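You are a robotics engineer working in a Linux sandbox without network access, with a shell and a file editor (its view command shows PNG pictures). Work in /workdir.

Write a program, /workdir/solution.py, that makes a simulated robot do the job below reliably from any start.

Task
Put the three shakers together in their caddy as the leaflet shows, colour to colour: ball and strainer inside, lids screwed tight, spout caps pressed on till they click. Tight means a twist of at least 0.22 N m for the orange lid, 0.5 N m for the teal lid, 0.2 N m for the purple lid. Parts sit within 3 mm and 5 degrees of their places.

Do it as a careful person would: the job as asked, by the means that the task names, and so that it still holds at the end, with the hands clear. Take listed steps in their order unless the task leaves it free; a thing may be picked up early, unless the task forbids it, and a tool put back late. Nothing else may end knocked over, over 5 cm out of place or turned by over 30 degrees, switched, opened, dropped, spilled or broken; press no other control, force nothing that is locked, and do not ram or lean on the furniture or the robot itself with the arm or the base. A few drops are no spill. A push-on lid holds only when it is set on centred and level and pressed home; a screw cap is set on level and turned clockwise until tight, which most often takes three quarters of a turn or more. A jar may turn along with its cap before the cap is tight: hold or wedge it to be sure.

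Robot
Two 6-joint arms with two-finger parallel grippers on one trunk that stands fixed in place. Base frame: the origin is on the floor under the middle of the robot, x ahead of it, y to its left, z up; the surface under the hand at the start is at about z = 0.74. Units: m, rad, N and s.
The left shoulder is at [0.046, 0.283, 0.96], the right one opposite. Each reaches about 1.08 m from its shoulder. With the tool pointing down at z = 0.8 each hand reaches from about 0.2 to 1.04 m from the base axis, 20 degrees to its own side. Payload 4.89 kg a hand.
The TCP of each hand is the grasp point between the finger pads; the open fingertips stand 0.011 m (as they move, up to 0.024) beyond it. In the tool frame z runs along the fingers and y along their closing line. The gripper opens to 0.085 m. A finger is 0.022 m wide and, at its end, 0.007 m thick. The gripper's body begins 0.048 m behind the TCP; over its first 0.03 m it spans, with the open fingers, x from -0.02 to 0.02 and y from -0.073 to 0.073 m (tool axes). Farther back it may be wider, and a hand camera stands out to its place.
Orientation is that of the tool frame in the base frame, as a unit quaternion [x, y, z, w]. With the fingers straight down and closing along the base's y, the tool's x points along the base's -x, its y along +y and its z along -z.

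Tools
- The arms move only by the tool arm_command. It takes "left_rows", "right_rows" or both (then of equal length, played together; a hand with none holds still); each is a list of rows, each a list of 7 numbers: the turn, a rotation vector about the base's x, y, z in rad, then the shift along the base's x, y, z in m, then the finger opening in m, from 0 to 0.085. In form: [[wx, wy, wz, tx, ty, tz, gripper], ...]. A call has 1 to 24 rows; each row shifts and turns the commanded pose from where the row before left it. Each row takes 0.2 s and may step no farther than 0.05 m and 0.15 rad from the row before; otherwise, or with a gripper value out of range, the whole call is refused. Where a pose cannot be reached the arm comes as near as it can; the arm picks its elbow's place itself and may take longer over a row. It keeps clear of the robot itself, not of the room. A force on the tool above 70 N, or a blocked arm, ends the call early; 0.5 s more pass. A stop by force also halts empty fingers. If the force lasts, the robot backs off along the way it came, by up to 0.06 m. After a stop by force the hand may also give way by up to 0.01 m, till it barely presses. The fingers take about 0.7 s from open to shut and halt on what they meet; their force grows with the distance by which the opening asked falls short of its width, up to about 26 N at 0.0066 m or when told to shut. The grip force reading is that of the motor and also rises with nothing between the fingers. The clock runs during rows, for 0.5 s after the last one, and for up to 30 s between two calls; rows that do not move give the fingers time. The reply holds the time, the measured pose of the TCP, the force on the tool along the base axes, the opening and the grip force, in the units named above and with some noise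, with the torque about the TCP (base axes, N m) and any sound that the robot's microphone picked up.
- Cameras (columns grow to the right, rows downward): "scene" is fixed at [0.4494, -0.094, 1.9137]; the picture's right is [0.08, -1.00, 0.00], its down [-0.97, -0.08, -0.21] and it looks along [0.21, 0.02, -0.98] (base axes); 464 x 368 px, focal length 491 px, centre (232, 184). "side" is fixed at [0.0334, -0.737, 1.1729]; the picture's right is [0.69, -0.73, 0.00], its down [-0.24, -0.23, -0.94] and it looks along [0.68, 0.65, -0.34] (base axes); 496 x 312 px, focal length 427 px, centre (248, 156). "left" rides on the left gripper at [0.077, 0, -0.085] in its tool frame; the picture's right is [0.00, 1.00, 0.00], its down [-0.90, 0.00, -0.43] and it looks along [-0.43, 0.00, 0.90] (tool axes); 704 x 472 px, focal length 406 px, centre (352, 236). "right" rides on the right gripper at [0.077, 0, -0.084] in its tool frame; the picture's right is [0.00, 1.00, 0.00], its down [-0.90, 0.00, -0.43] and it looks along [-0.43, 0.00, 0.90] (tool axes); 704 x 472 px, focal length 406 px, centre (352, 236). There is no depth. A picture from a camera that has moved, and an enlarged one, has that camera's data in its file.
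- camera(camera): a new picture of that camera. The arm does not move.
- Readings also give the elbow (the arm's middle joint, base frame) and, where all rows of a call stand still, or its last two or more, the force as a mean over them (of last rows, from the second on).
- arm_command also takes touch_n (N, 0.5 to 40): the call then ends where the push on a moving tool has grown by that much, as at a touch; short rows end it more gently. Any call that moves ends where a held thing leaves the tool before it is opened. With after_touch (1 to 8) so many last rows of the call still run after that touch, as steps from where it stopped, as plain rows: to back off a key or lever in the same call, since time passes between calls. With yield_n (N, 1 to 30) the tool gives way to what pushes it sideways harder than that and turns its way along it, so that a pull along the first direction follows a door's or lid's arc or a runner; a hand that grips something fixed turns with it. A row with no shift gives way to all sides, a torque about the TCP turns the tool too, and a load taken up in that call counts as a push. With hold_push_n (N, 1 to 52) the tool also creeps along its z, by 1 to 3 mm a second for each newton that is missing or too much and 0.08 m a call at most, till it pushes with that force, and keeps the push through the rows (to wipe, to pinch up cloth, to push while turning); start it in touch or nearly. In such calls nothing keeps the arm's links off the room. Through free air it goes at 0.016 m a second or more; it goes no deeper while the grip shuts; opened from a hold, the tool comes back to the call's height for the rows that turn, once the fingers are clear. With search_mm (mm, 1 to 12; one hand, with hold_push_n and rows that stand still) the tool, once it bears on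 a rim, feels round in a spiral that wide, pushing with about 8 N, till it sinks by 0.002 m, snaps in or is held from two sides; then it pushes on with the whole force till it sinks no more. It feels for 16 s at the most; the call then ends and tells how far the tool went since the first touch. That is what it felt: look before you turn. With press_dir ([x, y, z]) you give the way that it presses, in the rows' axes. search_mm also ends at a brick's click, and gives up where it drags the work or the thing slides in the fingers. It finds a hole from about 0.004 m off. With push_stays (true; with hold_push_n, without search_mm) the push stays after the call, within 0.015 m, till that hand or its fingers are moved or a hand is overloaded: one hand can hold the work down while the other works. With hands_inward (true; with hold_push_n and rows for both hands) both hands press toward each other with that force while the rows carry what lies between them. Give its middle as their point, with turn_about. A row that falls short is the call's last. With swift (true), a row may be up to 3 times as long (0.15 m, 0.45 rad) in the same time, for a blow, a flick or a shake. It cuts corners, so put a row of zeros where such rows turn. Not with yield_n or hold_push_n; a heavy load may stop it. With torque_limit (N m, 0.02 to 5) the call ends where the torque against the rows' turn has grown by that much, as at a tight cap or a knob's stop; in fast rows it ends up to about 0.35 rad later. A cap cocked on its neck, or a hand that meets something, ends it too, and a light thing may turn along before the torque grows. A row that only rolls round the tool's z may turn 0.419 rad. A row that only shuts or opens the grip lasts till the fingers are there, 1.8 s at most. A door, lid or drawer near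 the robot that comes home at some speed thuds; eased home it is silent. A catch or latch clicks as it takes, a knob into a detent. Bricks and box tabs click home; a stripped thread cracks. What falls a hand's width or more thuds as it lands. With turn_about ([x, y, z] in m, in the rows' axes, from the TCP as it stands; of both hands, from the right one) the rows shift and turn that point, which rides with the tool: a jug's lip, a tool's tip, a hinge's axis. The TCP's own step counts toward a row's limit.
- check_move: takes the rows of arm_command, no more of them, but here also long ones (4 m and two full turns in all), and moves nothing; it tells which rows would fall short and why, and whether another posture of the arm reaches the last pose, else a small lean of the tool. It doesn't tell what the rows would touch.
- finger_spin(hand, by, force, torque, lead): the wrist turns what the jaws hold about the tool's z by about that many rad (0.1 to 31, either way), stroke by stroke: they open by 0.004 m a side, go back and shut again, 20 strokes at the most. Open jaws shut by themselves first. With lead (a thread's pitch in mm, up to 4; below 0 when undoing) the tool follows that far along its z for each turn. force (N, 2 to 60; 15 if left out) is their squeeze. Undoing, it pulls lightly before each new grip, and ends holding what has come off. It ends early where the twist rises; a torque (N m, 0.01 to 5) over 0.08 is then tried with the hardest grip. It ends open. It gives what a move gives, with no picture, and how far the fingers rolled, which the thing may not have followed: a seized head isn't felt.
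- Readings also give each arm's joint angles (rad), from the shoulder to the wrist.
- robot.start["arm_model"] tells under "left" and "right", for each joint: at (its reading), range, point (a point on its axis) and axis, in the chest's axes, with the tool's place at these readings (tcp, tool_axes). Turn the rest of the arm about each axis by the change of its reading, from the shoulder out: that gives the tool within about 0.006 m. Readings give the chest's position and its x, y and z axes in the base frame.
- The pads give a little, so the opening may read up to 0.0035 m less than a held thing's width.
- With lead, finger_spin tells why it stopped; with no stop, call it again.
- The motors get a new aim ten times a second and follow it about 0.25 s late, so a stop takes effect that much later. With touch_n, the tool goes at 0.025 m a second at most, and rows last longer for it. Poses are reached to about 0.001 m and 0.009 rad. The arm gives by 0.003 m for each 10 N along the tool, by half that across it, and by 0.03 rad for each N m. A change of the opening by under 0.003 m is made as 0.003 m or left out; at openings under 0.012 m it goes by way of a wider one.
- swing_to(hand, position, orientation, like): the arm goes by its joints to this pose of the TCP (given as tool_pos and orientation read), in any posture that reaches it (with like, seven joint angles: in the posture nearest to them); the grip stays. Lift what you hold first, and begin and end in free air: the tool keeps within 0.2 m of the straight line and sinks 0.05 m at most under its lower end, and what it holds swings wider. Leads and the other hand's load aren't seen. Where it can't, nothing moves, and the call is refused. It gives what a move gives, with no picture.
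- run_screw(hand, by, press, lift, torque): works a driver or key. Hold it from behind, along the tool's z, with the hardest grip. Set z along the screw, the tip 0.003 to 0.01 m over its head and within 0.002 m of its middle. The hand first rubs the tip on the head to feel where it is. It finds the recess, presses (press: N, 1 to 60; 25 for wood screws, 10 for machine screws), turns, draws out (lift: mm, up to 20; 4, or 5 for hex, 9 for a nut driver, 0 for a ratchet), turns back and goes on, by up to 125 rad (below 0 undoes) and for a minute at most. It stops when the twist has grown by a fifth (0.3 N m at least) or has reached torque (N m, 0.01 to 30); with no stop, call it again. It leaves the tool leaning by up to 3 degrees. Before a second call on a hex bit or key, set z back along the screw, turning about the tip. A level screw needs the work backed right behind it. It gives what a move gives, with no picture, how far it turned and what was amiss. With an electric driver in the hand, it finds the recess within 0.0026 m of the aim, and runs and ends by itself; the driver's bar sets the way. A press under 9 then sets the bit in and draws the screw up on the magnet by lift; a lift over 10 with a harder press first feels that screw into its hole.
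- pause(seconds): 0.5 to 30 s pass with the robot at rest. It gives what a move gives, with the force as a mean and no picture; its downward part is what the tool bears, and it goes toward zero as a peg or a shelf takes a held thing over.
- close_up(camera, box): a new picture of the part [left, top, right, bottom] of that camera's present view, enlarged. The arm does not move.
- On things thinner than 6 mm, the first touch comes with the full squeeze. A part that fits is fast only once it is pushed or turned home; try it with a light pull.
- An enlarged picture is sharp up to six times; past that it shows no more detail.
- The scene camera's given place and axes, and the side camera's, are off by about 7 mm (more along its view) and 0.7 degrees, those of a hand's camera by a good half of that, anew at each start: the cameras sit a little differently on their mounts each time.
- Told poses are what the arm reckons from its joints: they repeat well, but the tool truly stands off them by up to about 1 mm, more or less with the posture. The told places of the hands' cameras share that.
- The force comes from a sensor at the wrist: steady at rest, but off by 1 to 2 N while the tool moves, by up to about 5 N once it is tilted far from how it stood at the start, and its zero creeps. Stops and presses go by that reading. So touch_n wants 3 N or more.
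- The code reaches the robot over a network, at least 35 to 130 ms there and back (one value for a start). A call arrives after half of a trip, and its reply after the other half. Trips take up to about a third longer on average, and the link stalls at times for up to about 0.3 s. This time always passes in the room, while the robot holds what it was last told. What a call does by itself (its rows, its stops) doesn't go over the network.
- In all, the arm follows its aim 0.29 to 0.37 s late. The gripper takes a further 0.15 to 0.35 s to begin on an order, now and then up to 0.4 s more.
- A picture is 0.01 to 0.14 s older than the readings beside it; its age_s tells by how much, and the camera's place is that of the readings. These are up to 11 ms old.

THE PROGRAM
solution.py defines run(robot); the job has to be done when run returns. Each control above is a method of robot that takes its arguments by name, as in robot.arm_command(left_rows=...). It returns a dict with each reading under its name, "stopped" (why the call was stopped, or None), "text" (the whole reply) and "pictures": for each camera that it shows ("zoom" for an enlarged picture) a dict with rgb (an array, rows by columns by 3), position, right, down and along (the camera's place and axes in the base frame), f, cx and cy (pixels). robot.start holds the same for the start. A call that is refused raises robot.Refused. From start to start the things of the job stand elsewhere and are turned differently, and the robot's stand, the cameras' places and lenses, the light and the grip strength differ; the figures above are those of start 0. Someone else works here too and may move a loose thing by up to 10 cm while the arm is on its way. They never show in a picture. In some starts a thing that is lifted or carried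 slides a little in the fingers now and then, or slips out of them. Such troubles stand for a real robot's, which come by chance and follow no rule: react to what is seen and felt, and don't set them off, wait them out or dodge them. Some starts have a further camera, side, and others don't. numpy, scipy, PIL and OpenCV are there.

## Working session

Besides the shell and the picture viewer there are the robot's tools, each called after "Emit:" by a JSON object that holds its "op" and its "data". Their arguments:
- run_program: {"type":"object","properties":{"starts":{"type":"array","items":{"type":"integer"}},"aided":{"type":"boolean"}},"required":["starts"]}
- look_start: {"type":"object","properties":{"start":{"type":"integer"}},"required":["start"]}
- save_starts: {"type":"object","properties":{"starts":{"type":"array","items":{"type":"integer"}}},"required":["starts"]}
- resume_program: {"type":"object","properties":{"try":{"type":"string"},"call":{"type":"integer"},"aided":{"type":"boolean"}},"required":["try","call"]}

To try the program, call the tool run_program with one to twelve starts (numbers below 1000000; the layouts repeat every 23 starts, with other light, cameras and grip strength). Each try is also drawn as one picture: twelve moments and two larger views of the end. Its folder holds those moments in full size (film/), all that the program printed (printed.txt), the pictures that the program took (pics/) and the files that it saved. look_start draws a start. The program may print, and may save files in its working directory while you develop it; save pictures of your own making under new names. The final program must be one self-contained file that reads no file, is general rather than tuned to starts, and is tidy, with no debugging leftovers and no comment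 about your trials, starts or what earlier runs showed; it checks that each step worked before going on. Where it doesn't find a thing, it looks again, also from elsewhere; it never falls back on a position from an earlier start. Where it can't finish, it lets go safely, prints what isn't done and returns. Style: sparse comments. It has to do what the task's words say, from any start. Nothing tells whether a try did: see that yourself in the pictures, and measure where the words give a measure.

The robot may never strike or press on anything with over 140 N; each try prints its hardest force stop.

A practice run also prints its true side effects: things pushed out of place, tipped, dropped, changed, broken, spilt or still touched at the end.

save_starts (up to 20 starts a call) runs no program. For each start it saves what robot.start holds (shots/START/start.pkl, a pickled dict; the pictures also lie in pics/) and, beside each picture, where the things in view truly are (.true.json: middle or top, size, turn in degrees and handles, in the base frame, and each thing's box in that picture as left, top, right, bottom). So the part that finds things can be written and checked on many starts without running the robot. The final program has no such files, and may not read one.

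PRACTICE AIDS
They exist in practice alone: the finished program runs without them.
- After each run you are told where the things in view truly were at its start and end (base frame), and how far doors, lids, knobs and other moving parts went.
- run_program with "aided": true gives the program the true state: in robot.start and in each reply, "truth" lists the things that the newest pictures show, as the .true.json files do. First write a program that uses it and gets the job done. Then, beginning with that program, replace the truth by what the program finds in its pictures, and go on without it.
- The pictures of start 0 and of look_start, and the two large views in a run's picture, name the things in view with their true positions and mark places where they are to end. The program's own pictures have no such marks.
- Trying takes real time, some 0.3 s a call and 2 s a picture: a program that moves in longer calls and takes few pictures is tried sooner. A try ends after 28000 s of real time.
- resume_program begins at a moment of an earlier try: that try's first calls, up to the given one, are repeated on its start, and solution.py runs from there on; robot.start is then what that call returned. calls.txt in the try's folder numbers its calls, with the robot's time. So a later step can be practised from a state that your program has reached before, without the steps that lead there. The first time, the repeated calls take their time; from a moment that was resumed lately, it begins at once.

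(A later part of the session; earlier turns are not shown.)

```bash
cd /workdir && cat src/d_watch.py dev/tail.py build.sh dev/state.py tmp/t4.py; ls runs | tail -15
```

```text
# ---------------------------------------------------------------- keeping track

PARTS = ('cup', 'ball', 'strainer', 'lid', 'cap')
PLAIN = {'ball': 'yellow', 'strainer': 'white'}
SURE = 0.55


class Watcher(Mover):
    """Finds the caddy and the loose parts, and notices when they have moved."""

    def __init__(self, robot):
        super().__init__(robot)
        self.absent, self.last_seen = set(), None

    def photo(self, arm):
        return View(self.robot.camera(camera=arm.name)['pictures'][arm.name], arm)

    def look(self, arm, target, distance, heading, pitch, floor=0.):
        goal = self.viewpoint(arm, np.array(target), distance, heading, pitch, floor)
        if goal is None:
            return None
        self.travel(arm, goal)
        if not arm.held:
            self.grip(arm, OPEN)
        return self.photo(arm)

    def looks(self, arm, target, directions, floor=0.):
        """Views of the target from those of the directions (distance, heading, pitch) that the hand can reach."""
        return filter(None, (self.look(arm, target, *direction, floor) for direction in directions))

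    def on_mat(self, x, y):
        return mapped(self.mat, np.array([[x, y, MAT]]))[0]

    def locate_caddy(self, arm):
        group = self.caddy or [Thing('well', colour, pose(p=[0, WELL_SPACING * (1 - i), WELL_HEIGHT])) for i, colour in enumerate(COLOURS)]
        first = self.caddy[1].p if self.shakers else np.array([0.65, 0, MAT])
        for pitch, shift in itertools.product((30, 15), ((0, 0), (0, -0.2), (0, 0.2), (0.12, 0), (-0.15, 0))):
            view = self.look(arm, first + [*shift, 0], 0.45, 0, pitch, OVERHEAD)
            if view and find_caddy(view, group):
                self.shakers = self.shakers or {well.colour: {'well': well} for well in group}
                return view
        raise Trouble('the caddy is not to be seen')

    def track(self, view, colour, *others):
        """Fits a shaker, or the wells while it has no cup, anew to a view. False if it is not about where it was."""
        shaker = self.shakers[colour]
        group = [shaker[kind] for kind in PARTS if kind in shaker and kind != 'ball'] or self.caddy[:3]
        trial = [thing.at(thing.T) for thing in group]
        share = fit([view], trial, (0.004, 0.004, 1e-4, 1e-4, 1e-4, 0.02), [*others, *self.besides(*group)])
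        if share < 0.34 or norm((trial[0].p - shaker['well'].p)[:2]) > 0.005 and 'cup' in shaker:
            return False
        for thing, found in zip(group, trial):
            thing.T = pose(found.T[:3, :3], [*found.p[:2], thing.p[2]])
        return True

    def survey(self):
        views = [self.locate_caddy(self.right)]
        self.mat = pose(p=self.caddy[1].p * [1, 1, 0])
        self.leaflet = shifted(self.mat, 0.15 * AHEAD)
        for arm in (self.right, self.left):
            for _ in range(3):
                sides = list(self.looks(arm, self.caddy[1].p + 0.015 * UP, ((0.27, 0, 45), (0.26, -80, 25), (0.24, 0, 10), (0.26, 80, 25)), OVERHEAD))
                if len(sides) > 2 and calibrate(arm, sides, self.caddy) > 0.4:
                    break
                arm.mount = np.zeros(6)
                self.locate_caddy(arm)
            else:
                raise Trouble(f'the {arm.name} camera cannot be checked against the caddy')
            for x in (0.2, -0.09):
                views += self.looks(arm, self.on_mat(x, 0.3 * arm.side), [(0.43, 0, 36)], OVERHEAD)
        views[0].place()
        self.mat = find_mat(views, self.mat)
        self.leaflet = find_leaflet(views, self.mat @ pose(p=0.16 * AHEAD))
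        for view in views:
            self.notice(view)
        return True

    def possible(self, eye, p):
        """Whether a thing could lie at p and be seen from the eye: on the table, and not behind the leaflet."""
        x, y, z = mapped(np.linalg.inv(self.mat), p[None])[0]
        card = Card(self.leaflet)
        depth, across, _ = mapped(card.inverse, p[None])[0]
        covered = depth > 0 and abs(across) < LEAFLET_SIZE[0] or card.hides(eye, p[None])[0]
        return abs(x + 0.015) < 0.41 and abs(y) < 0.61 and z > TABLE and not covered

    def candidates(self, view, pixels, colour):
        if not any(self.possible(view.eye, view.ground(pixels.mean(0), z)) for z in (0.755, 0.82)):
            return []
        found = [(overlap, thing) for overlap, thing in guesses(view, pixels, colour) if self.possible(view.eye, thing.p)]
        return [thing for overlap, thing in found[:10] if overlap > max(0.3, found[0][0] - 0.25)]

    def forget(self, thing):
        self.loose = [other for other in self.loose if other is not thing]
        self.last_seen = thing.p

    def mind_caddy(self, view):
        if any(view.cover(well, self.besides()) < 0.3 for well in self.caddy[:3]):
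            find_caddy(view, self.caddy)

    def notice(self, view):
        """Brings the caddy and the loose things up to date with a view."""
        self.mind_caddy(view)
        covers = {thing: view.cover(thing, self.besides()) for thing in self.loose}
        for thing in [thing for thing in covers if covers[thing] < 0.15]:
            self.forget(thing)
        doubtful = [thing for thing in self.loose if covers[thing] < 0.55]
        for colour in KINDS:
            for pixels in view.patches(colour, [thing for thing in self.things if thing not in doubtful]):
                candidates = self.candidates(view, pixels, colour)
                thing = candidates and identify([view], candidates, self.besides(*doubtful))
                if not thing or thing.share < SURE + 0.05 * (colour == 'white') or thing.score < 4 or not self.possible(view.eye, thing.p):
                    continue
                if any(norm(thing.p - other.p) < 0.022 or colour in COLOURS and thing.like(other) and other in self.caddy
                       for other in self.things if other not in doubtful):
                    continue
                old = next((other for other in doubtful if other.colour == colour and norm(thing.p - other.p) < 0.04), None)
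                if old:
                    doubtful.remove(old)
                    old.kind, old.shape, old.T = thing.kind, thing.shape, thing.T
                else:
                    thing.seen_from = view.eye
                    self.loose = [other for other in self.loose if not thing.explains(other)] + [thing]

    def missing(self):
        """The parts, as kind, colour and number, that are neither in place nor known to lie anywhere."""
        wanted = [(kind, PLAIN.get(kind, colour)) for kind in PARTS for colour in COLOURS]
        have = [(thing.kind, thing.colour) for thing in self.things]
        return {(*part, n) for part in wanted for n in range(wanted.count(part) - have.count(part))}

    def search(self):
        """Looks over the table until every part is known, first where a thing was last seen, or else at the ends."""
        places = [(x, y) for x in (-0.3, -0.15, -0.02, 0.11, 0.27) for y in (-0.46, -0.24, 0, 0.24, 0.46) if x < 0.2 or y]
        places.sort(key=lambda place: (-abs(place[1]), place[1]) if self.last_seen is None else norm(self.on_mat(*place) - self.last_seen))
        for (swing, pitch), (x, y) in itertools.product(((0, 20), (-70, 30)), places):
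            if self.missing() <= self.absent:
                break
            arm = self.left if y > 0 else self.right
            for view in self.looks(arm, self.on_mat(x, y), [(0.34, swing * arm.side, pitch)], OVERHEAD):
                self.notice(view)
        self.absent = self.missing()

    def study(self, arm, thing):
        """Looks at a loose thing from several sides until its pose is sure, and gives the views."""
        views, kind, distance = [], thing.kind, 0.21 + thing.shape.half
        for view in self.looks(arm, thing.p, [(distance, *way) for way in ((45, 40), (-45, 40), (0, 20), (100, 40), (-100, 40), (0, 55))]):
            self.notice(view)
            if thing not in self.loose or thing.kind != kind:
                raise Trouble(f'the {thing.colour} {kind} is not where it was')
            views.append(view)
            if len(views) < 2:
                continue
            patches = view.patches(thing.colour, [other for other in self.things if other is not thing])
            rivals = [rival for pixels in patches for rival in self.candidates(view, pixels, thing.colour) if norm(rival.p - thing.p) < 0.04]
            best = identify(views, [thing.at(thing.T), *rivals], self.besides(thing))
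            if best.share < SURE + 0.05:
                best = identify(views, [best, *(best.at(frame(best.p, axis)) for axis in STANCES[best.kind])], self.besides(thing))
            thing.share = best.share * best.like(thing)
            if thing.share > SURE:
                thing.T = best.T
                if best.lead > 5:
                    break
        if len(views) < 2 or thing.share < SURE:
            self.forget(thing)
            raise Trouble(f'what looked like a {thing} is none')
        for other in self.loose:
            if other is not thing and norm(other.p - thing.p) < 0.12:
                self.refine(views, other)
        return views

    def refine(self, views, thing):
        """Fits a resting thing anew, if the views bear it out; one that stands about level is taken as level."""
        trial, others = thing.at(thing.T), self.besides(thing)
        if fit(views, [trial], (0.004, 0.004, 0.003, 0.15, 0.15, 0.15), others) < 0.5:
            return False
        if thing.kind == 'ball' or trial.tilt * trial.shape.radius < 0.0012:
            trial.T = pose(p=trial.p)
            fit(views, [trial], (0.004, 0.004, 0.003, 1e-4, 1e-4, 1e-4), others, (2.5, 2))
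        thing.T = trial.T
        return True

    def examine(self, arm, view):
        """Measures how the held thing sits between the fingers, and gives it in the room's frame."""
        trials = [arm.held.at(arm.at @ shifted(arm.held.T, 0.004 * slide * UP)) for slide in (0, 0, -1, 1, -2, 2, -3, 3)]
        for trial in trials:
            reaches = (30, 16, 8, 4, 2.5, 2) if trial is trials[0] else (8, 4, 2.5, 2)
            fit([view], [trial], (0.003, 0.0007, 0.003, 0.02, 0.1, 0.02), (), reaches, arm.at[:3, :3])
        thing = max(trials, key=lambda trial: trial.share)
        if thing.share < 0.3:
            raise Trouble(f'the {thing} is not seen well in the hand')
        if thing.kind == 'ball':
            thing.T = frame(thing.p, -arm.at[:3, 2])
        arm.held.T = np.linalg.inv(arm.at) @ thing.T
        return thing


import sys, pickle, time, traceback, functools
np.set_printoptions(precision=4, suppress=True, linewidth=200)
TRACE, DEPTH, REC = [], [0], [None]

def pack(r):
    r = dict(r); r['pictures'] = {k: {a: b for a, b in v.items() if a != 'rgb'} for k, v in r.get('pictures', {}).items()}
    return r

class Recorder:
    def __init__(s, robot):
        s.r, s.start, s.Refused, s.log, s.t, s.truth = robot, robot.start, robot.Refused, [('start', {}, pack(robot.start))], 0, None
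    def __getattr__(s, name):
        def call(**k):
            try: r = getattr(s.r, name)(**k)
            except s.r.Refused as e:
                s.log.append((name, k, str(e))); raise
            s.log.append((name, k, pack(r))); s.t = r.get('t', s.t); s.truth = r.get('truth') or s.truth
            if r.get('stopped'): note('   STOP', r['stopped'][:110])
            if 'heard' in r['text']: note('   HEARD', r['text'].split('heard')[1][:50].replace('\n', ' '))
            return r
        return call

def note(*a):
    TRACE.append(f'{len(REC[0].log) - 1:4d} {REC[0].t:6.1f} ' + '  ' * DEPTH[0] + ' '.join(map(str, a)))

def show(x):
    if isinstance(x, Thing):
        s = f'<{x} {x.p} tilt {np.degrees(x.tilt):.1f} sh {x.share:.2f}'
        near = [t for t in REC[0].truth or () if x.kind in t['name'].split()[-1] and norm(x.p - t['centre']) < .03]
        if near: s += f' err {np.round(1000 * (x.p - near[0]["centre"]), 1)} ttilt {near[0]["tilt"]}'
        return s + '>'
    if isinstance(x, Arm): return x.name
    if isinstance(x, View): return 'view'
    if isinstance(x, np.ndarray) and x.shape == (4, 4): return f'T{x[:3, 3]} z{np.round(x[:3, 2], 2)} y{np.round(x[:3, 1], 2)}'
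    if isinstance(x, (list, tuple)): return '[' + ', '.join(map(show, x)) + ']'
    if isinstance(x, float): return f'{x:.4f}'
    return str(x)

def traced(cls, name, result=True):
    f = getattr(cls, name)
    def g(self, *a, **k):
        note(name, *map(show, a)); DEPTH[0] += 1
        try:
            r = f(self, *a, **k)
            if r is not None and result: note('->', show(r))
            if name in ('survey', 'search'):
                if name == 'survey': note('mat', show(self.mat), 'leaflet', show(self.leaflet), 'mounts', self.left.mount, self.right.mount); [note(show(t)) for t in self.things]
                else: note('absent', self.absent)
            if name in ('study',): note('=', show(a[-1]))
            return r
        except Exception as e:
            if not hasattr(e, 'seen'):
                e.seen = 1; note('!!!', e)
                if not isinstance(e, Trouble): print('BUG', traceback.format_exc()[-900:])
            raise
        finally: DEPTH[0] -= 1
    setattr(cls, name, g)

for name in TRACED if 'TRACED' in globals() else 'survey locate_caddy study examine pick set_down add aim lower press confirm centre run_down hold_cup twist tighten click track nudge forget'.split():
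    if hasattr(Job, name): traced(Job, name, name != 'study')

_identify = identify
def identify(views, *a):
    best = _identify(views, *a)
    if DEPTH[0] and sys._getframe(1).f_code.co_name in ('confirm', 'study'): note('id', len(views), show(best), f'lead {best.lead:.0f}')
    return best


SNAPS = {}
def snapshot(job):
    t = lambda x: x and (x.kind, x.colour, x.T.copy(), x.share, x.failures)
    return dict(shakers={c: {k: t(x) if isinstance(x, Thing) else x for k, x in s.items()} for c, s in job.shakers.items()}, loose=[t(x) for x in job.loose],
                mat=job.mat, leaflet=job.leaflet, arms={a.name: (a.at.copy(), a.width, a.opening, a.mount.copy(), t(a.held)) for a in job.arms}, gains={a.name: a.gains for a in job.arms})
def restore(job, s, poses=True):
    def t(x):
        if not x: return x
        y = Thing(*x[:3]); y.share, y.failures = x[3:]; return y
    job.shakers = {c: {k: t(x) if isinstance(x, tuple) else x for k, x in d.items()} for c, d in s['shakers'].items()}
    job.loose, job.mat, job.leaflet = [t(x) for x in s['loose']], s['mat'], s['leaflet']
    for a in job.arms:
        at, width, a.opening, a.mount, held = s['arms'][a.name]; a.held = t(held)
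        if poses: a.at, a.width = at, width
        a.gains = s.get('gains', {}).get(a.name)
_photo = Job.photo
def photo(self, arm):
    SNAPS[len(REC[0].log)] = snapshot(self); return _photo(self, arm)
Job.photo = photo

main = run
def run(robot):
    rec = REC[0] = Recorder(robot); t0, c0 = time.time(), time.process_time()
    try: main(rec)
    except Exception: print(traceback.format_exc()[-1500:])
    print(f'[sim {rec.t:.0f} s, calls {len(rec.log)}, pictures {sum(x[0] == "camera" for x in rec.log)}, real {time.time() - t0:.0f} s, cpu {time.process_time() - c0:.0f} s]')
    if 'REPLAY' not in globals():
        open('trace.txt', 'w').write('\n'.join(TRACE) + '\n'); pickle.dump(rec.log, open('log.pkl', 'wb')); pickle.dump(SNAPS, open('snaps.pkl', 'wb'))
#!/bin/bash
cd /workdir
cat src/a_geometry.py src/b_vision.py src/c_motion.py src/d_watch.py src/e_job.py > solution.py
[ "$1" = final ] || cat dev/tail.py ${2:-} >> solution.py
python -m py_compile solution.py && python -m pyflakes solution.py 2>/dev/null; wc -l solution.py
import sys, time; sys.path.insert(0,'/workdir/dev')
from replay import *
from data import src
np.set_printoptions(precision=4,suppress=True,linewidth=200)
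exec(src('a_geometry','b_vision','c_motion','d_watch','e_job'))
exec(open('/workdir/dev/snap_code.py').read().split('_photo =')[0]); draw=drawer(globals())
_cache={}
def state(run,n):
    """job as it was just before picture call n, and that view"""
    if run not in _cache: _cache[run]=Replay(run),pickle.load(open(f'/workdir/runs/{run}/snaps.pkl','rb'))
    r,S=_cache[run]; job=Job(r); restore(job,S[n]); return job,pic(run,n,job)
def pic(run,n,job):
    r,S=_cache[run]; c=r.log[n][1]['camera']; arm=getattr(job,c); arm.at,arm.width=S[n]['arms'][c][:2]
    for a in job.arms:
        if a.gains is None:
            k=[k for k in sorted(S) if r.log[k][1]['camera']==a.name][0]; a.gains=white_balance(cv2.GaussianBlur(cv2.imread(r.F[k])[:,:,::-1].astype(np.float32),(0,0),.7))
    v=View(dict(r.log[n][2]['pictures'][c],rgb=cv2.imread(r.F[n])[:,:,::-1].copy()),arm); v.truth=r.log[n][2].get('truth'); return v
def shots(run):
    return sorted(pickle.load(open(f'/workdir/runs/{run}/snaps.pkl','rb')))
def out(ims,cols): sheet(ims,'/workdir/tmp/a.png',cols)
import sys; sys.path.insert(0,'/workdir/dev')
from state import *
M=sys.modules['state']
def P(T): return None if T is None else f'T{T[:3,3].round(3)} z{T[:3,2].round(2)} y{T[:3,1].round(2)}'
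class Fake(Job):
    def travel(s,arm,goal,alone=True):
        s.other(arm).at=s.other(arm).rest
        path,gap=s.route(arm,goal); print('  travel',arm.name,P(goal),'gap',gap.min().round(4)); arm.at=goal
    def move(s,arm,path,speed=0): arm.at=np.reshape(path,(-1,4,4))[-1]; print('  move',P(arm.at))
    def feel(s,arm,goal,*a): print('  feel',P(goal)); arm.at=shifted(goal,0.012*UP); return True
    def grip(s,arm,o): arm.width=arm.opening=o
    def command(s,arm,rows,**k): print('  command',np.sum(rows,0),k)
if __name__=='__main__':
    print(shots('015_start1')[20:40])
    job,v=state('015_start1',133); job.__class__=Fake; arm=v.arm
    print(P(arm.at),arm.held.p,arm.held.axis,arm.width)
    for k in range(3):
        t0=time.time(); job.set_down(arm); th=job.loose[-1]; print('set down',th.p,th.axis,time.time()-t0)
        th.T=frame(th.p*[1,1,0]+UP*(th.shape.below(th.axis)+(MAT if th.p[2]-th.shape.below(th.axis)>0.745 else TABLE)),th.axis)
        if th.tilt<0.1: break
        opts=[(job.plan_grasp(a,th),a) for a in job.arms]
        for o,a in opts: print(a.name,round(o[0],2),P(o[1]))
        (c,T,op,w),arm=min(opts,key=lambda o:o[0][0]); job.other(arm).at=job.other(arm).rest
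        job.forget(th); arm.held=th.at(np.linalg.inv(T)@th.T); arm.at=shifted(T,.06*UP); arm.width=arm.opening=w
        print('held axis',arm.held.axis, np.degrees(angle(arm.held.axis,-UP)))
        if angle(arm.held.axis,-UP)<STRAIGHT+.1: break
    job,v=state('015_start21',80); job.__class__=Fake; arm=v.arm
    th=[t for t in job.loose if t.kind=='cup'][0]; print(th.p,th.axis,[v.cover(th,job.besides())])
    job.notice(v); print(th in job.loose)
    for a in job.arms:
        t0=time.time(); o=job.plan_grasp(a,th); print(a.name,o[0],P(o[1]),o[2:],time.time()-t0)
    t0=time.time(); job.nudge(arm,th); print(th.p,time.time()-t0)
    for a in job.arms:
        o=job.plan_grasp(a,th); print(a.name,o[0],P(o[1]),o[2:])
    for t in job.loose: 
        print(t,t.p,round(np.degrees(t.tilt)),[round(job.plan_grasp(a,t)[0],1) for a in job.arms])
023_start271
023_start273
023_start275
024_start1014
024_start1015
024_start1016
024_start1017
024_start1020
024_start1021
024_start1024
024_start1026
024_start1029
024_start1031
024_start1032
024_start1033
```

```bash
cd /workdir && head -c 1500 runs/024_start1033/printed.txt; echo; sed -n 1,140p runs/024_start1033/trace.txt | cut -c1-190
```

```text
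there is no room to grasp the teal cup
there is no room to grasp the teal cup
there is no room to grasp the teal cup
there is no room to grasp the teal cup
there is no room to grasp the teal cup
there is no room to grasp the teal cup
there is no room to grasp the teal cup
there is no room to grasp the teal cup
there is no room to grasp the teal cup
there is no room to grasp the teal cup
there is no room to grasp the teal cup
there is no room to grasp the teal cup
there is no room to grasp the teal cup
there is no room to grasp the teal cup
there is no room to grasp the teal cup
there is no room to grasp the teal cup
orange shaker: done, lid tight at 0.74 N m
teal shaker: not done: cup, ball, strainer, lid, twist, cap, click
purple shaker: done, lid tight at 0.65 N m
[sim 844 s, calls 436, pictures 113, real 1254 s, cpu 149 s]

   0    0.0 survey
   0    0.0   locate_caddy right
   3    5.8     -> view
  28   47.9   -> True
  28   47.9   mat T[ 0.6598 -0.12    0.    ] z[0. 0. 1.] y[0. 1. 0.] leaflet T[ 0.8218 -0.113   0.    ] z[0. 0. 1.] y[0. 1. 0.] mounts [ 0.0023  0.0022 -0.0024 -0.001   0.0009 -0.0021] [-0.0
  28   47.9   <orange well [ 0.644  -0.0237  0.7688] tilt 0.0 sh 0.00>
  28   47.9   <teal well [ 0.6442 -0.1187  0.7688] tilt 0.0 sh 0.00>
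  28   47.9   <purple well [ 0.6444 -0.2137  0.7688] tilt 0.0 sh 0.00>
  28   47.9   <orange cup [ 0.5603 -0.0539  0.8033] tilt 0.2 sh 0.84>
  28   47.9   <purple lid [ 0.7424 -0.3657  0.7705] tilt 0.7 sh 0.90>
  28   47.9   <purple cup [0.5371 0.1565 0.8021] tilt 0.3 sh 0.83>
  28   47.9   <purple cap [ 0.4826 -0.2227  0.7489] tilt 5.6 sh 0.76>
  28   47.9   <yellow ball [ 0.4949 -0.1605  0.7581] tilt 0.0 sh 0.86>
  28   47.9   <yellow ball [ 0.5574 -0.186   0.7606] tilt 0.0 sh 0.86>
  28   47.9   <white strainer [0.4689 0.0048 0.7507] tilt 2.4 sh 0.94>
  28   47.9   <white strainer [0.7139 0.2542 0.7555] tilt 1.2 sh 0.87>
  28   47.9   <teal lid [ 0.7694 -0.5233  0.7687] tilt 0.8 sh 0.86>
  28   47.9   <yellow ball [ 0.7568 -0.6019  0.7547] tilt 0.0 sh 0.78>
  28   47.9   <orange lid [ 0.5032 -0.4163  0.7674] tilt 9.5 sh 0.81>
  28   47.9   <orange cap [ 0.5899 -0.5818  0.7495] tilt 1.4 sh 0.86>
  28   47.9   <teal cap [ 0.3705 -0.5116  0.7489] tilt 5.5 sh 0.63>
  28   47.9   <teal cup [0.8856 0.1201 0.7657] tilt 89.9 sh 0.72>
  28   47.9   <white strainer [0.9514 0.2568 0.7532] tilt 151.1 sh 0.68>
  28   47.9 add cup [orange, teal, purple]
  28   47.9   pick left <orange cup [ 0.5603 -0.0539  0.8033] tilt 0.2 sh 0.84>
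  28   47.9     study left <orange cup [ 0.5603 -0.0539  0.8033] tilt 0.2 sh 0.84>
  32   61.5       id 2 <orange cup [ 0.5608 -0.0526  0.8016] tilt 0.2 sh 0.72> lead 79
  32   61.5       = <orange cup [ 0.5608 -0.0526  0.8016] tilt 0.2 sh 0.72>
  38   72.8     forget <orange cup [ 0.5606 -0.0526  0.8017] tilt 0.0 sh 0.72>
  39   74.5   aim left orange
  41   78.0     examine left view
  41   78.0       -> <orange cup [ 0.6784 -0.0226  0.8698] tilt 0.6 sh 0.76>
  41   78.0     track view orange <orange cup [ 0.6784 -0.0226  0.8698] tilt 0.6 sh 0.76>
  41   78.0       -> True
  41   78.0     -> True
  41   78.0   lower left orange
  43   83.7        STOP stopped in row 14 (left hand): the force on the tool changed by as much as was asked; the commanded pose now l
  43   83.7     -> True
  45   86.6   confirm left orange cup
  48   89.5     id 1 <orange cup [ 0.6447 -0.0242  0.8088] tilt 0.1 sh 0.71> lead 37
  48   89.5     -> True
  48   89.5   -> True
  48   89.5 add cup [teal, purple]
  48   89.5   pick left <purple cup [0.5371 0.1565 0.8021] tilt 0.3 sh 0.83>
  48   89.5     study left <purple cup [0.5371 0.1565 0.8021] tilt 0.3 sh 0.83>
  52   97.0       id 2 <purple cup [0.5363 0.1575 0.8027] tilt 0.5 sh 0.71> lead 75
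  52   97.0       = <purple cup [0.5363 0.1575 0.8027] tilt 0.5 sh 0.71>
  58  107.7     forget <purple cup [0.5361 0.1574 0.8026] tilt 0.0 sh 0.71>
  59  109.4   aim left purple
  61  114.5     examine left view
  61  114.5       -> <purple cup [ 0.6793 -0.212   0.869 ] tilt 0.3 sh 0.75>
  61  114.5     track view purple <purple cup [ 0.6793 -0.212   0.869 ] tilt 0.3 sh 0.75>
  61  114.5       -> True
  61  114.5     -> True
  61  114.5   lower left purple
  63  120.2        STOP stopped in row 14 (left hand): the force on the tool changed by as much as was asked; the commanded pose now l
  63  120.2     -> True
  65  123.1   confirm left purple cup
  68  125.8     id 1 <purple cup [ 0.6447 -0.2143  0.8083] tilt 0.0 sh 0.72> lead 37
  68  125.8     -> True
  68  125.8   -> True
  68  125.8 add cup [teal]
  68  125.8   pick left <teal cup [0.8856 0.1201 0.7657] tilt 89.9 sh 0.72>
  68  125.8     study left <teal cup [0.8856 0.1201 0.7657] tilt 89.9 sh 0.72>
  72  133.7       id 2 <teal cup [0.8857 0.1201 0.7649] tilt 89.4 sh 0.72> lead 43
  72  133.7       = <teal cup [0.8857 0.1201 0.7649] tilt 89.4 sh 0.72>
  72  133.7     nudge left <teal cup [0.8858 0.1201 0.7649] tilt 89.4 sh 0.72>
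  72  133.7     !!! there is no room to grasp the teal cup
  72  133.7 add cup [teal]
  72  133.7   pick left <teal cup [0.8858 0.1201 0.7649] tilt 89.4 sh 0.72>
  72  133.7     study left <teal cup [0.8858 0.1201 0.7649] tilt 89.4 sh 0.72>
  76  144.9       id 2 <teal cup [0.8858 0.1201 0.7648] tilt 89.5 sh 0.71> lead 42
  76  144.9       = <teal cup [0.8858 0.1201 0.7648] tilt 89.5 sh 0.71>
  76  144.9     nudge left <teal cup [0.8858 0.1201 0.7648] tilt 89.5 sh 0.71>
  76  144.9     !!! there is no room to grasp the teal cup
  76  144.9 add cup [teal]
  76  144.9   pick left <teal cup [0.8858 0.1201 0.7648] tilt 89.5 sh 0.71>
  76  144.9     study left <teal cup [0.8858 0.1201 0.7648] tilt 89.5 sh 0.71>
  80  156.3       id 2 <teal cup [0.886  0.1201 0.7645] tilt 89.3 sh 0.72> lead 43
  80  156.3       = <teal cup [0.886  0.1201 0.7645] tilt 89.3 sh 0.72>
  80  156.3     nudge left <teal cup [0.886  0.1201 0.7645] tilt 89.3 sh 0.72>
  80  156.3     !!! there is no room to grasp the teal cup
  80  156.3 add cup [teal]
  80  156.3   pick left <teal cup [0.886  0.1201 0.7645] tilt 89.3 sh 0.72>
  80  156.3     study left <teal cup [0.886  0.1201 0.7645] tilt 89.3 sh 0.72>
  84  167.4       id 2 <teal cup [0.886  0.1202 0.7648] tilt 89.5 sh 0.71> lead 41
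  84  167.4       = <teal cup [0.886  0.1202 0.7648] tilt 89.5 sh 0.71>
  84  167.4     nudge left <teal cup [0.886  0.1202 0.7648] tilt 89.4 sh 0.71>
  84  167.4     !!! there is no room to grasp the teal cup
  84  167.4 add cup [teal]
  84  167.4   pick left <teal cup [0.886  0.1202 0.7648] tilt 89.4 sh 0.71>
  84  167.4     study left <teal cup [0.886  0.1202 0.7648] tilt 89.4 sh 0.71>
  88  179.7       id 2 <teal cup [0.886  0.12   0.7646] tilt 89.3 sh 0.71> lead 42
  88  179.7       = <teal cup [0.886  0.12   0.7646] tilt 89.3 sh 0.71>
  88  179.7     nudge left <teal cup [0.886  0.12   0.7646] tilt 89.3 sh 0.71>
  88  179.7     !!! there is no room to grasp the teal cup
  88  179.7 add cup [teal]
  88  179.7   pick left <teal cup [0.886  0.12   0.7646] tilt 89.3 sh 0.71>
  88  179.7     study left <teal cup [0.886  0.12   0.7646] tilt 89.3 sh 0.71>
  92  191.0       id 2 <teal cup [0.8859 0.1201 0.7645] tilt 89.4 sh 0.72> lead 42
  92  191.0       = <teal cup [0.8859 0.1201 0.7645] tilt 89.4 sh 0.72>
  92  191.0     nudge left <teal cup [0.8859 0.1201 0.7645] tilt 89.4 sh 0.72>
  92  191.0     !!! there is no room to grasp the teal cup
  92  191.0 add cup [teal]
  92  191.0   pick left <teal cup [0.8859 0.1201 0.7645] tilt 89.4 sh 0.72>
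  92  191.0     study left <teal cup [0.8859 0.1201 0.7645] tilt 89.4 sh 0.72>
  96  201.8       id 2 <teal cup [0.8859 0.1201 0.7646] tilt 89.4 sh 0.69> lead 40
  96  201.8       = <teal cup [0.8859 0.1201 0.7646] tilt 89.4 sh 0.69>
  96  201.8     nudge left <teal cup [0.8859 0.1201 0.7647] tilt 89.5 sh 0.69>
  96  201.8     !!! there is no room to grasp the teal cup
  96  201.8 add cup [teal]
  96  201.8   pick left <teal cup [0.8859 0.1201 0.7647] tilt 89.5 sh 0.69>
  96  201.8     study left <teal cup [0.8859 0.1201 0.7647] tilt 89.5 sh 0.69>
 100  213.4       id 2 <teal cup [0.8859 0.1201 0.7647] tilt 89.5 sh 0.69> lead 38
 100  213.4       = <teal cup [0.8859 0.1201 0.7647] tilt 89.5 sh 0.69>
 100  213.4     nudge left <teal cup [0.8859 0.1201 0.7646] tilt 89.5 sh 0.69>
 100  213.4     !!! there is no room to grasp the teal cup
 100  213.4 add cup [teal]
 100  213.4   pick left <teal cup [0.8859 0.1201 0.7646] tilt 89.5 sh 0.69>
 100  213.4     study left <teal cup [0.8859 0.1201 0.7646] tilt 89.5 sh 0.69>
 104  225.3       id 2 <teal cup [0.8857 0.1202 0.7648] tilt 89.5 sh 0.70> lead 41
 104  225.3       = <teal cup [0.8857 0.1202 0.7648] tilt 89.5 sh 0.70>
 104  225.3     nudge left <teal cup [0.8857 0.1202 0.7648] tilt 89.5 sh 0.70>
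 104  225.3     !!! there is no room to grasp the teal cup
 104  225.3 add cup [teal]
 104  225.3   pick left <teal cup [0.8857 0.1202 0.7648] tilt 89.5 sh 0.70>
 104  225.3     study left <teal cup [0.8857 0.1202 0.7648] tilt 89.5 sh 0.70>
 108  236.7       id 2 <teal cup [0.886  0.1201 0.7645] tilt 89.3 sh 0.72> lead 43
 108  236.7       = <teal cup [0.886  0.1201 0.7645] tilt 89.3 sh 0.72>
 108  236.7     nudge left <teal cup [0.886  0.1201 0.7645] tilt 89.3 sh 0.72>
 108  236.7     !!! there is no room to grasp the teal cup
 108  236.7 add cup [teal]
 108  236.7   pick left <teal cup [0.886  0.1201 0.7645] tilt 89.3 sh 0.72>
 108  236.7     study left <teal cup [0.886  0.1201 0.7645] tilt 89.3 sh 0.72>
 112  247.9       id 2 <teal cup [0.886  0.12   0.7647] tilt 89.4 sh 0.72> lead 44
 112  247.9       = <teal cup [0.886  0.12   0.7647] tilt 89.4 sh 0.72>
 112  247.9     nudge left <teal cup [0.886  0.1199 0.7647] tilt 89.4 sh 0.72>
 112  247.9     !!! there is no room to grasp the teal cup
 112  247.9 add cup [teal]
 112  247.9   pick left <teal cup [0.886  0.1199 0.7647] tilt 89.4 sh 0.72>
```

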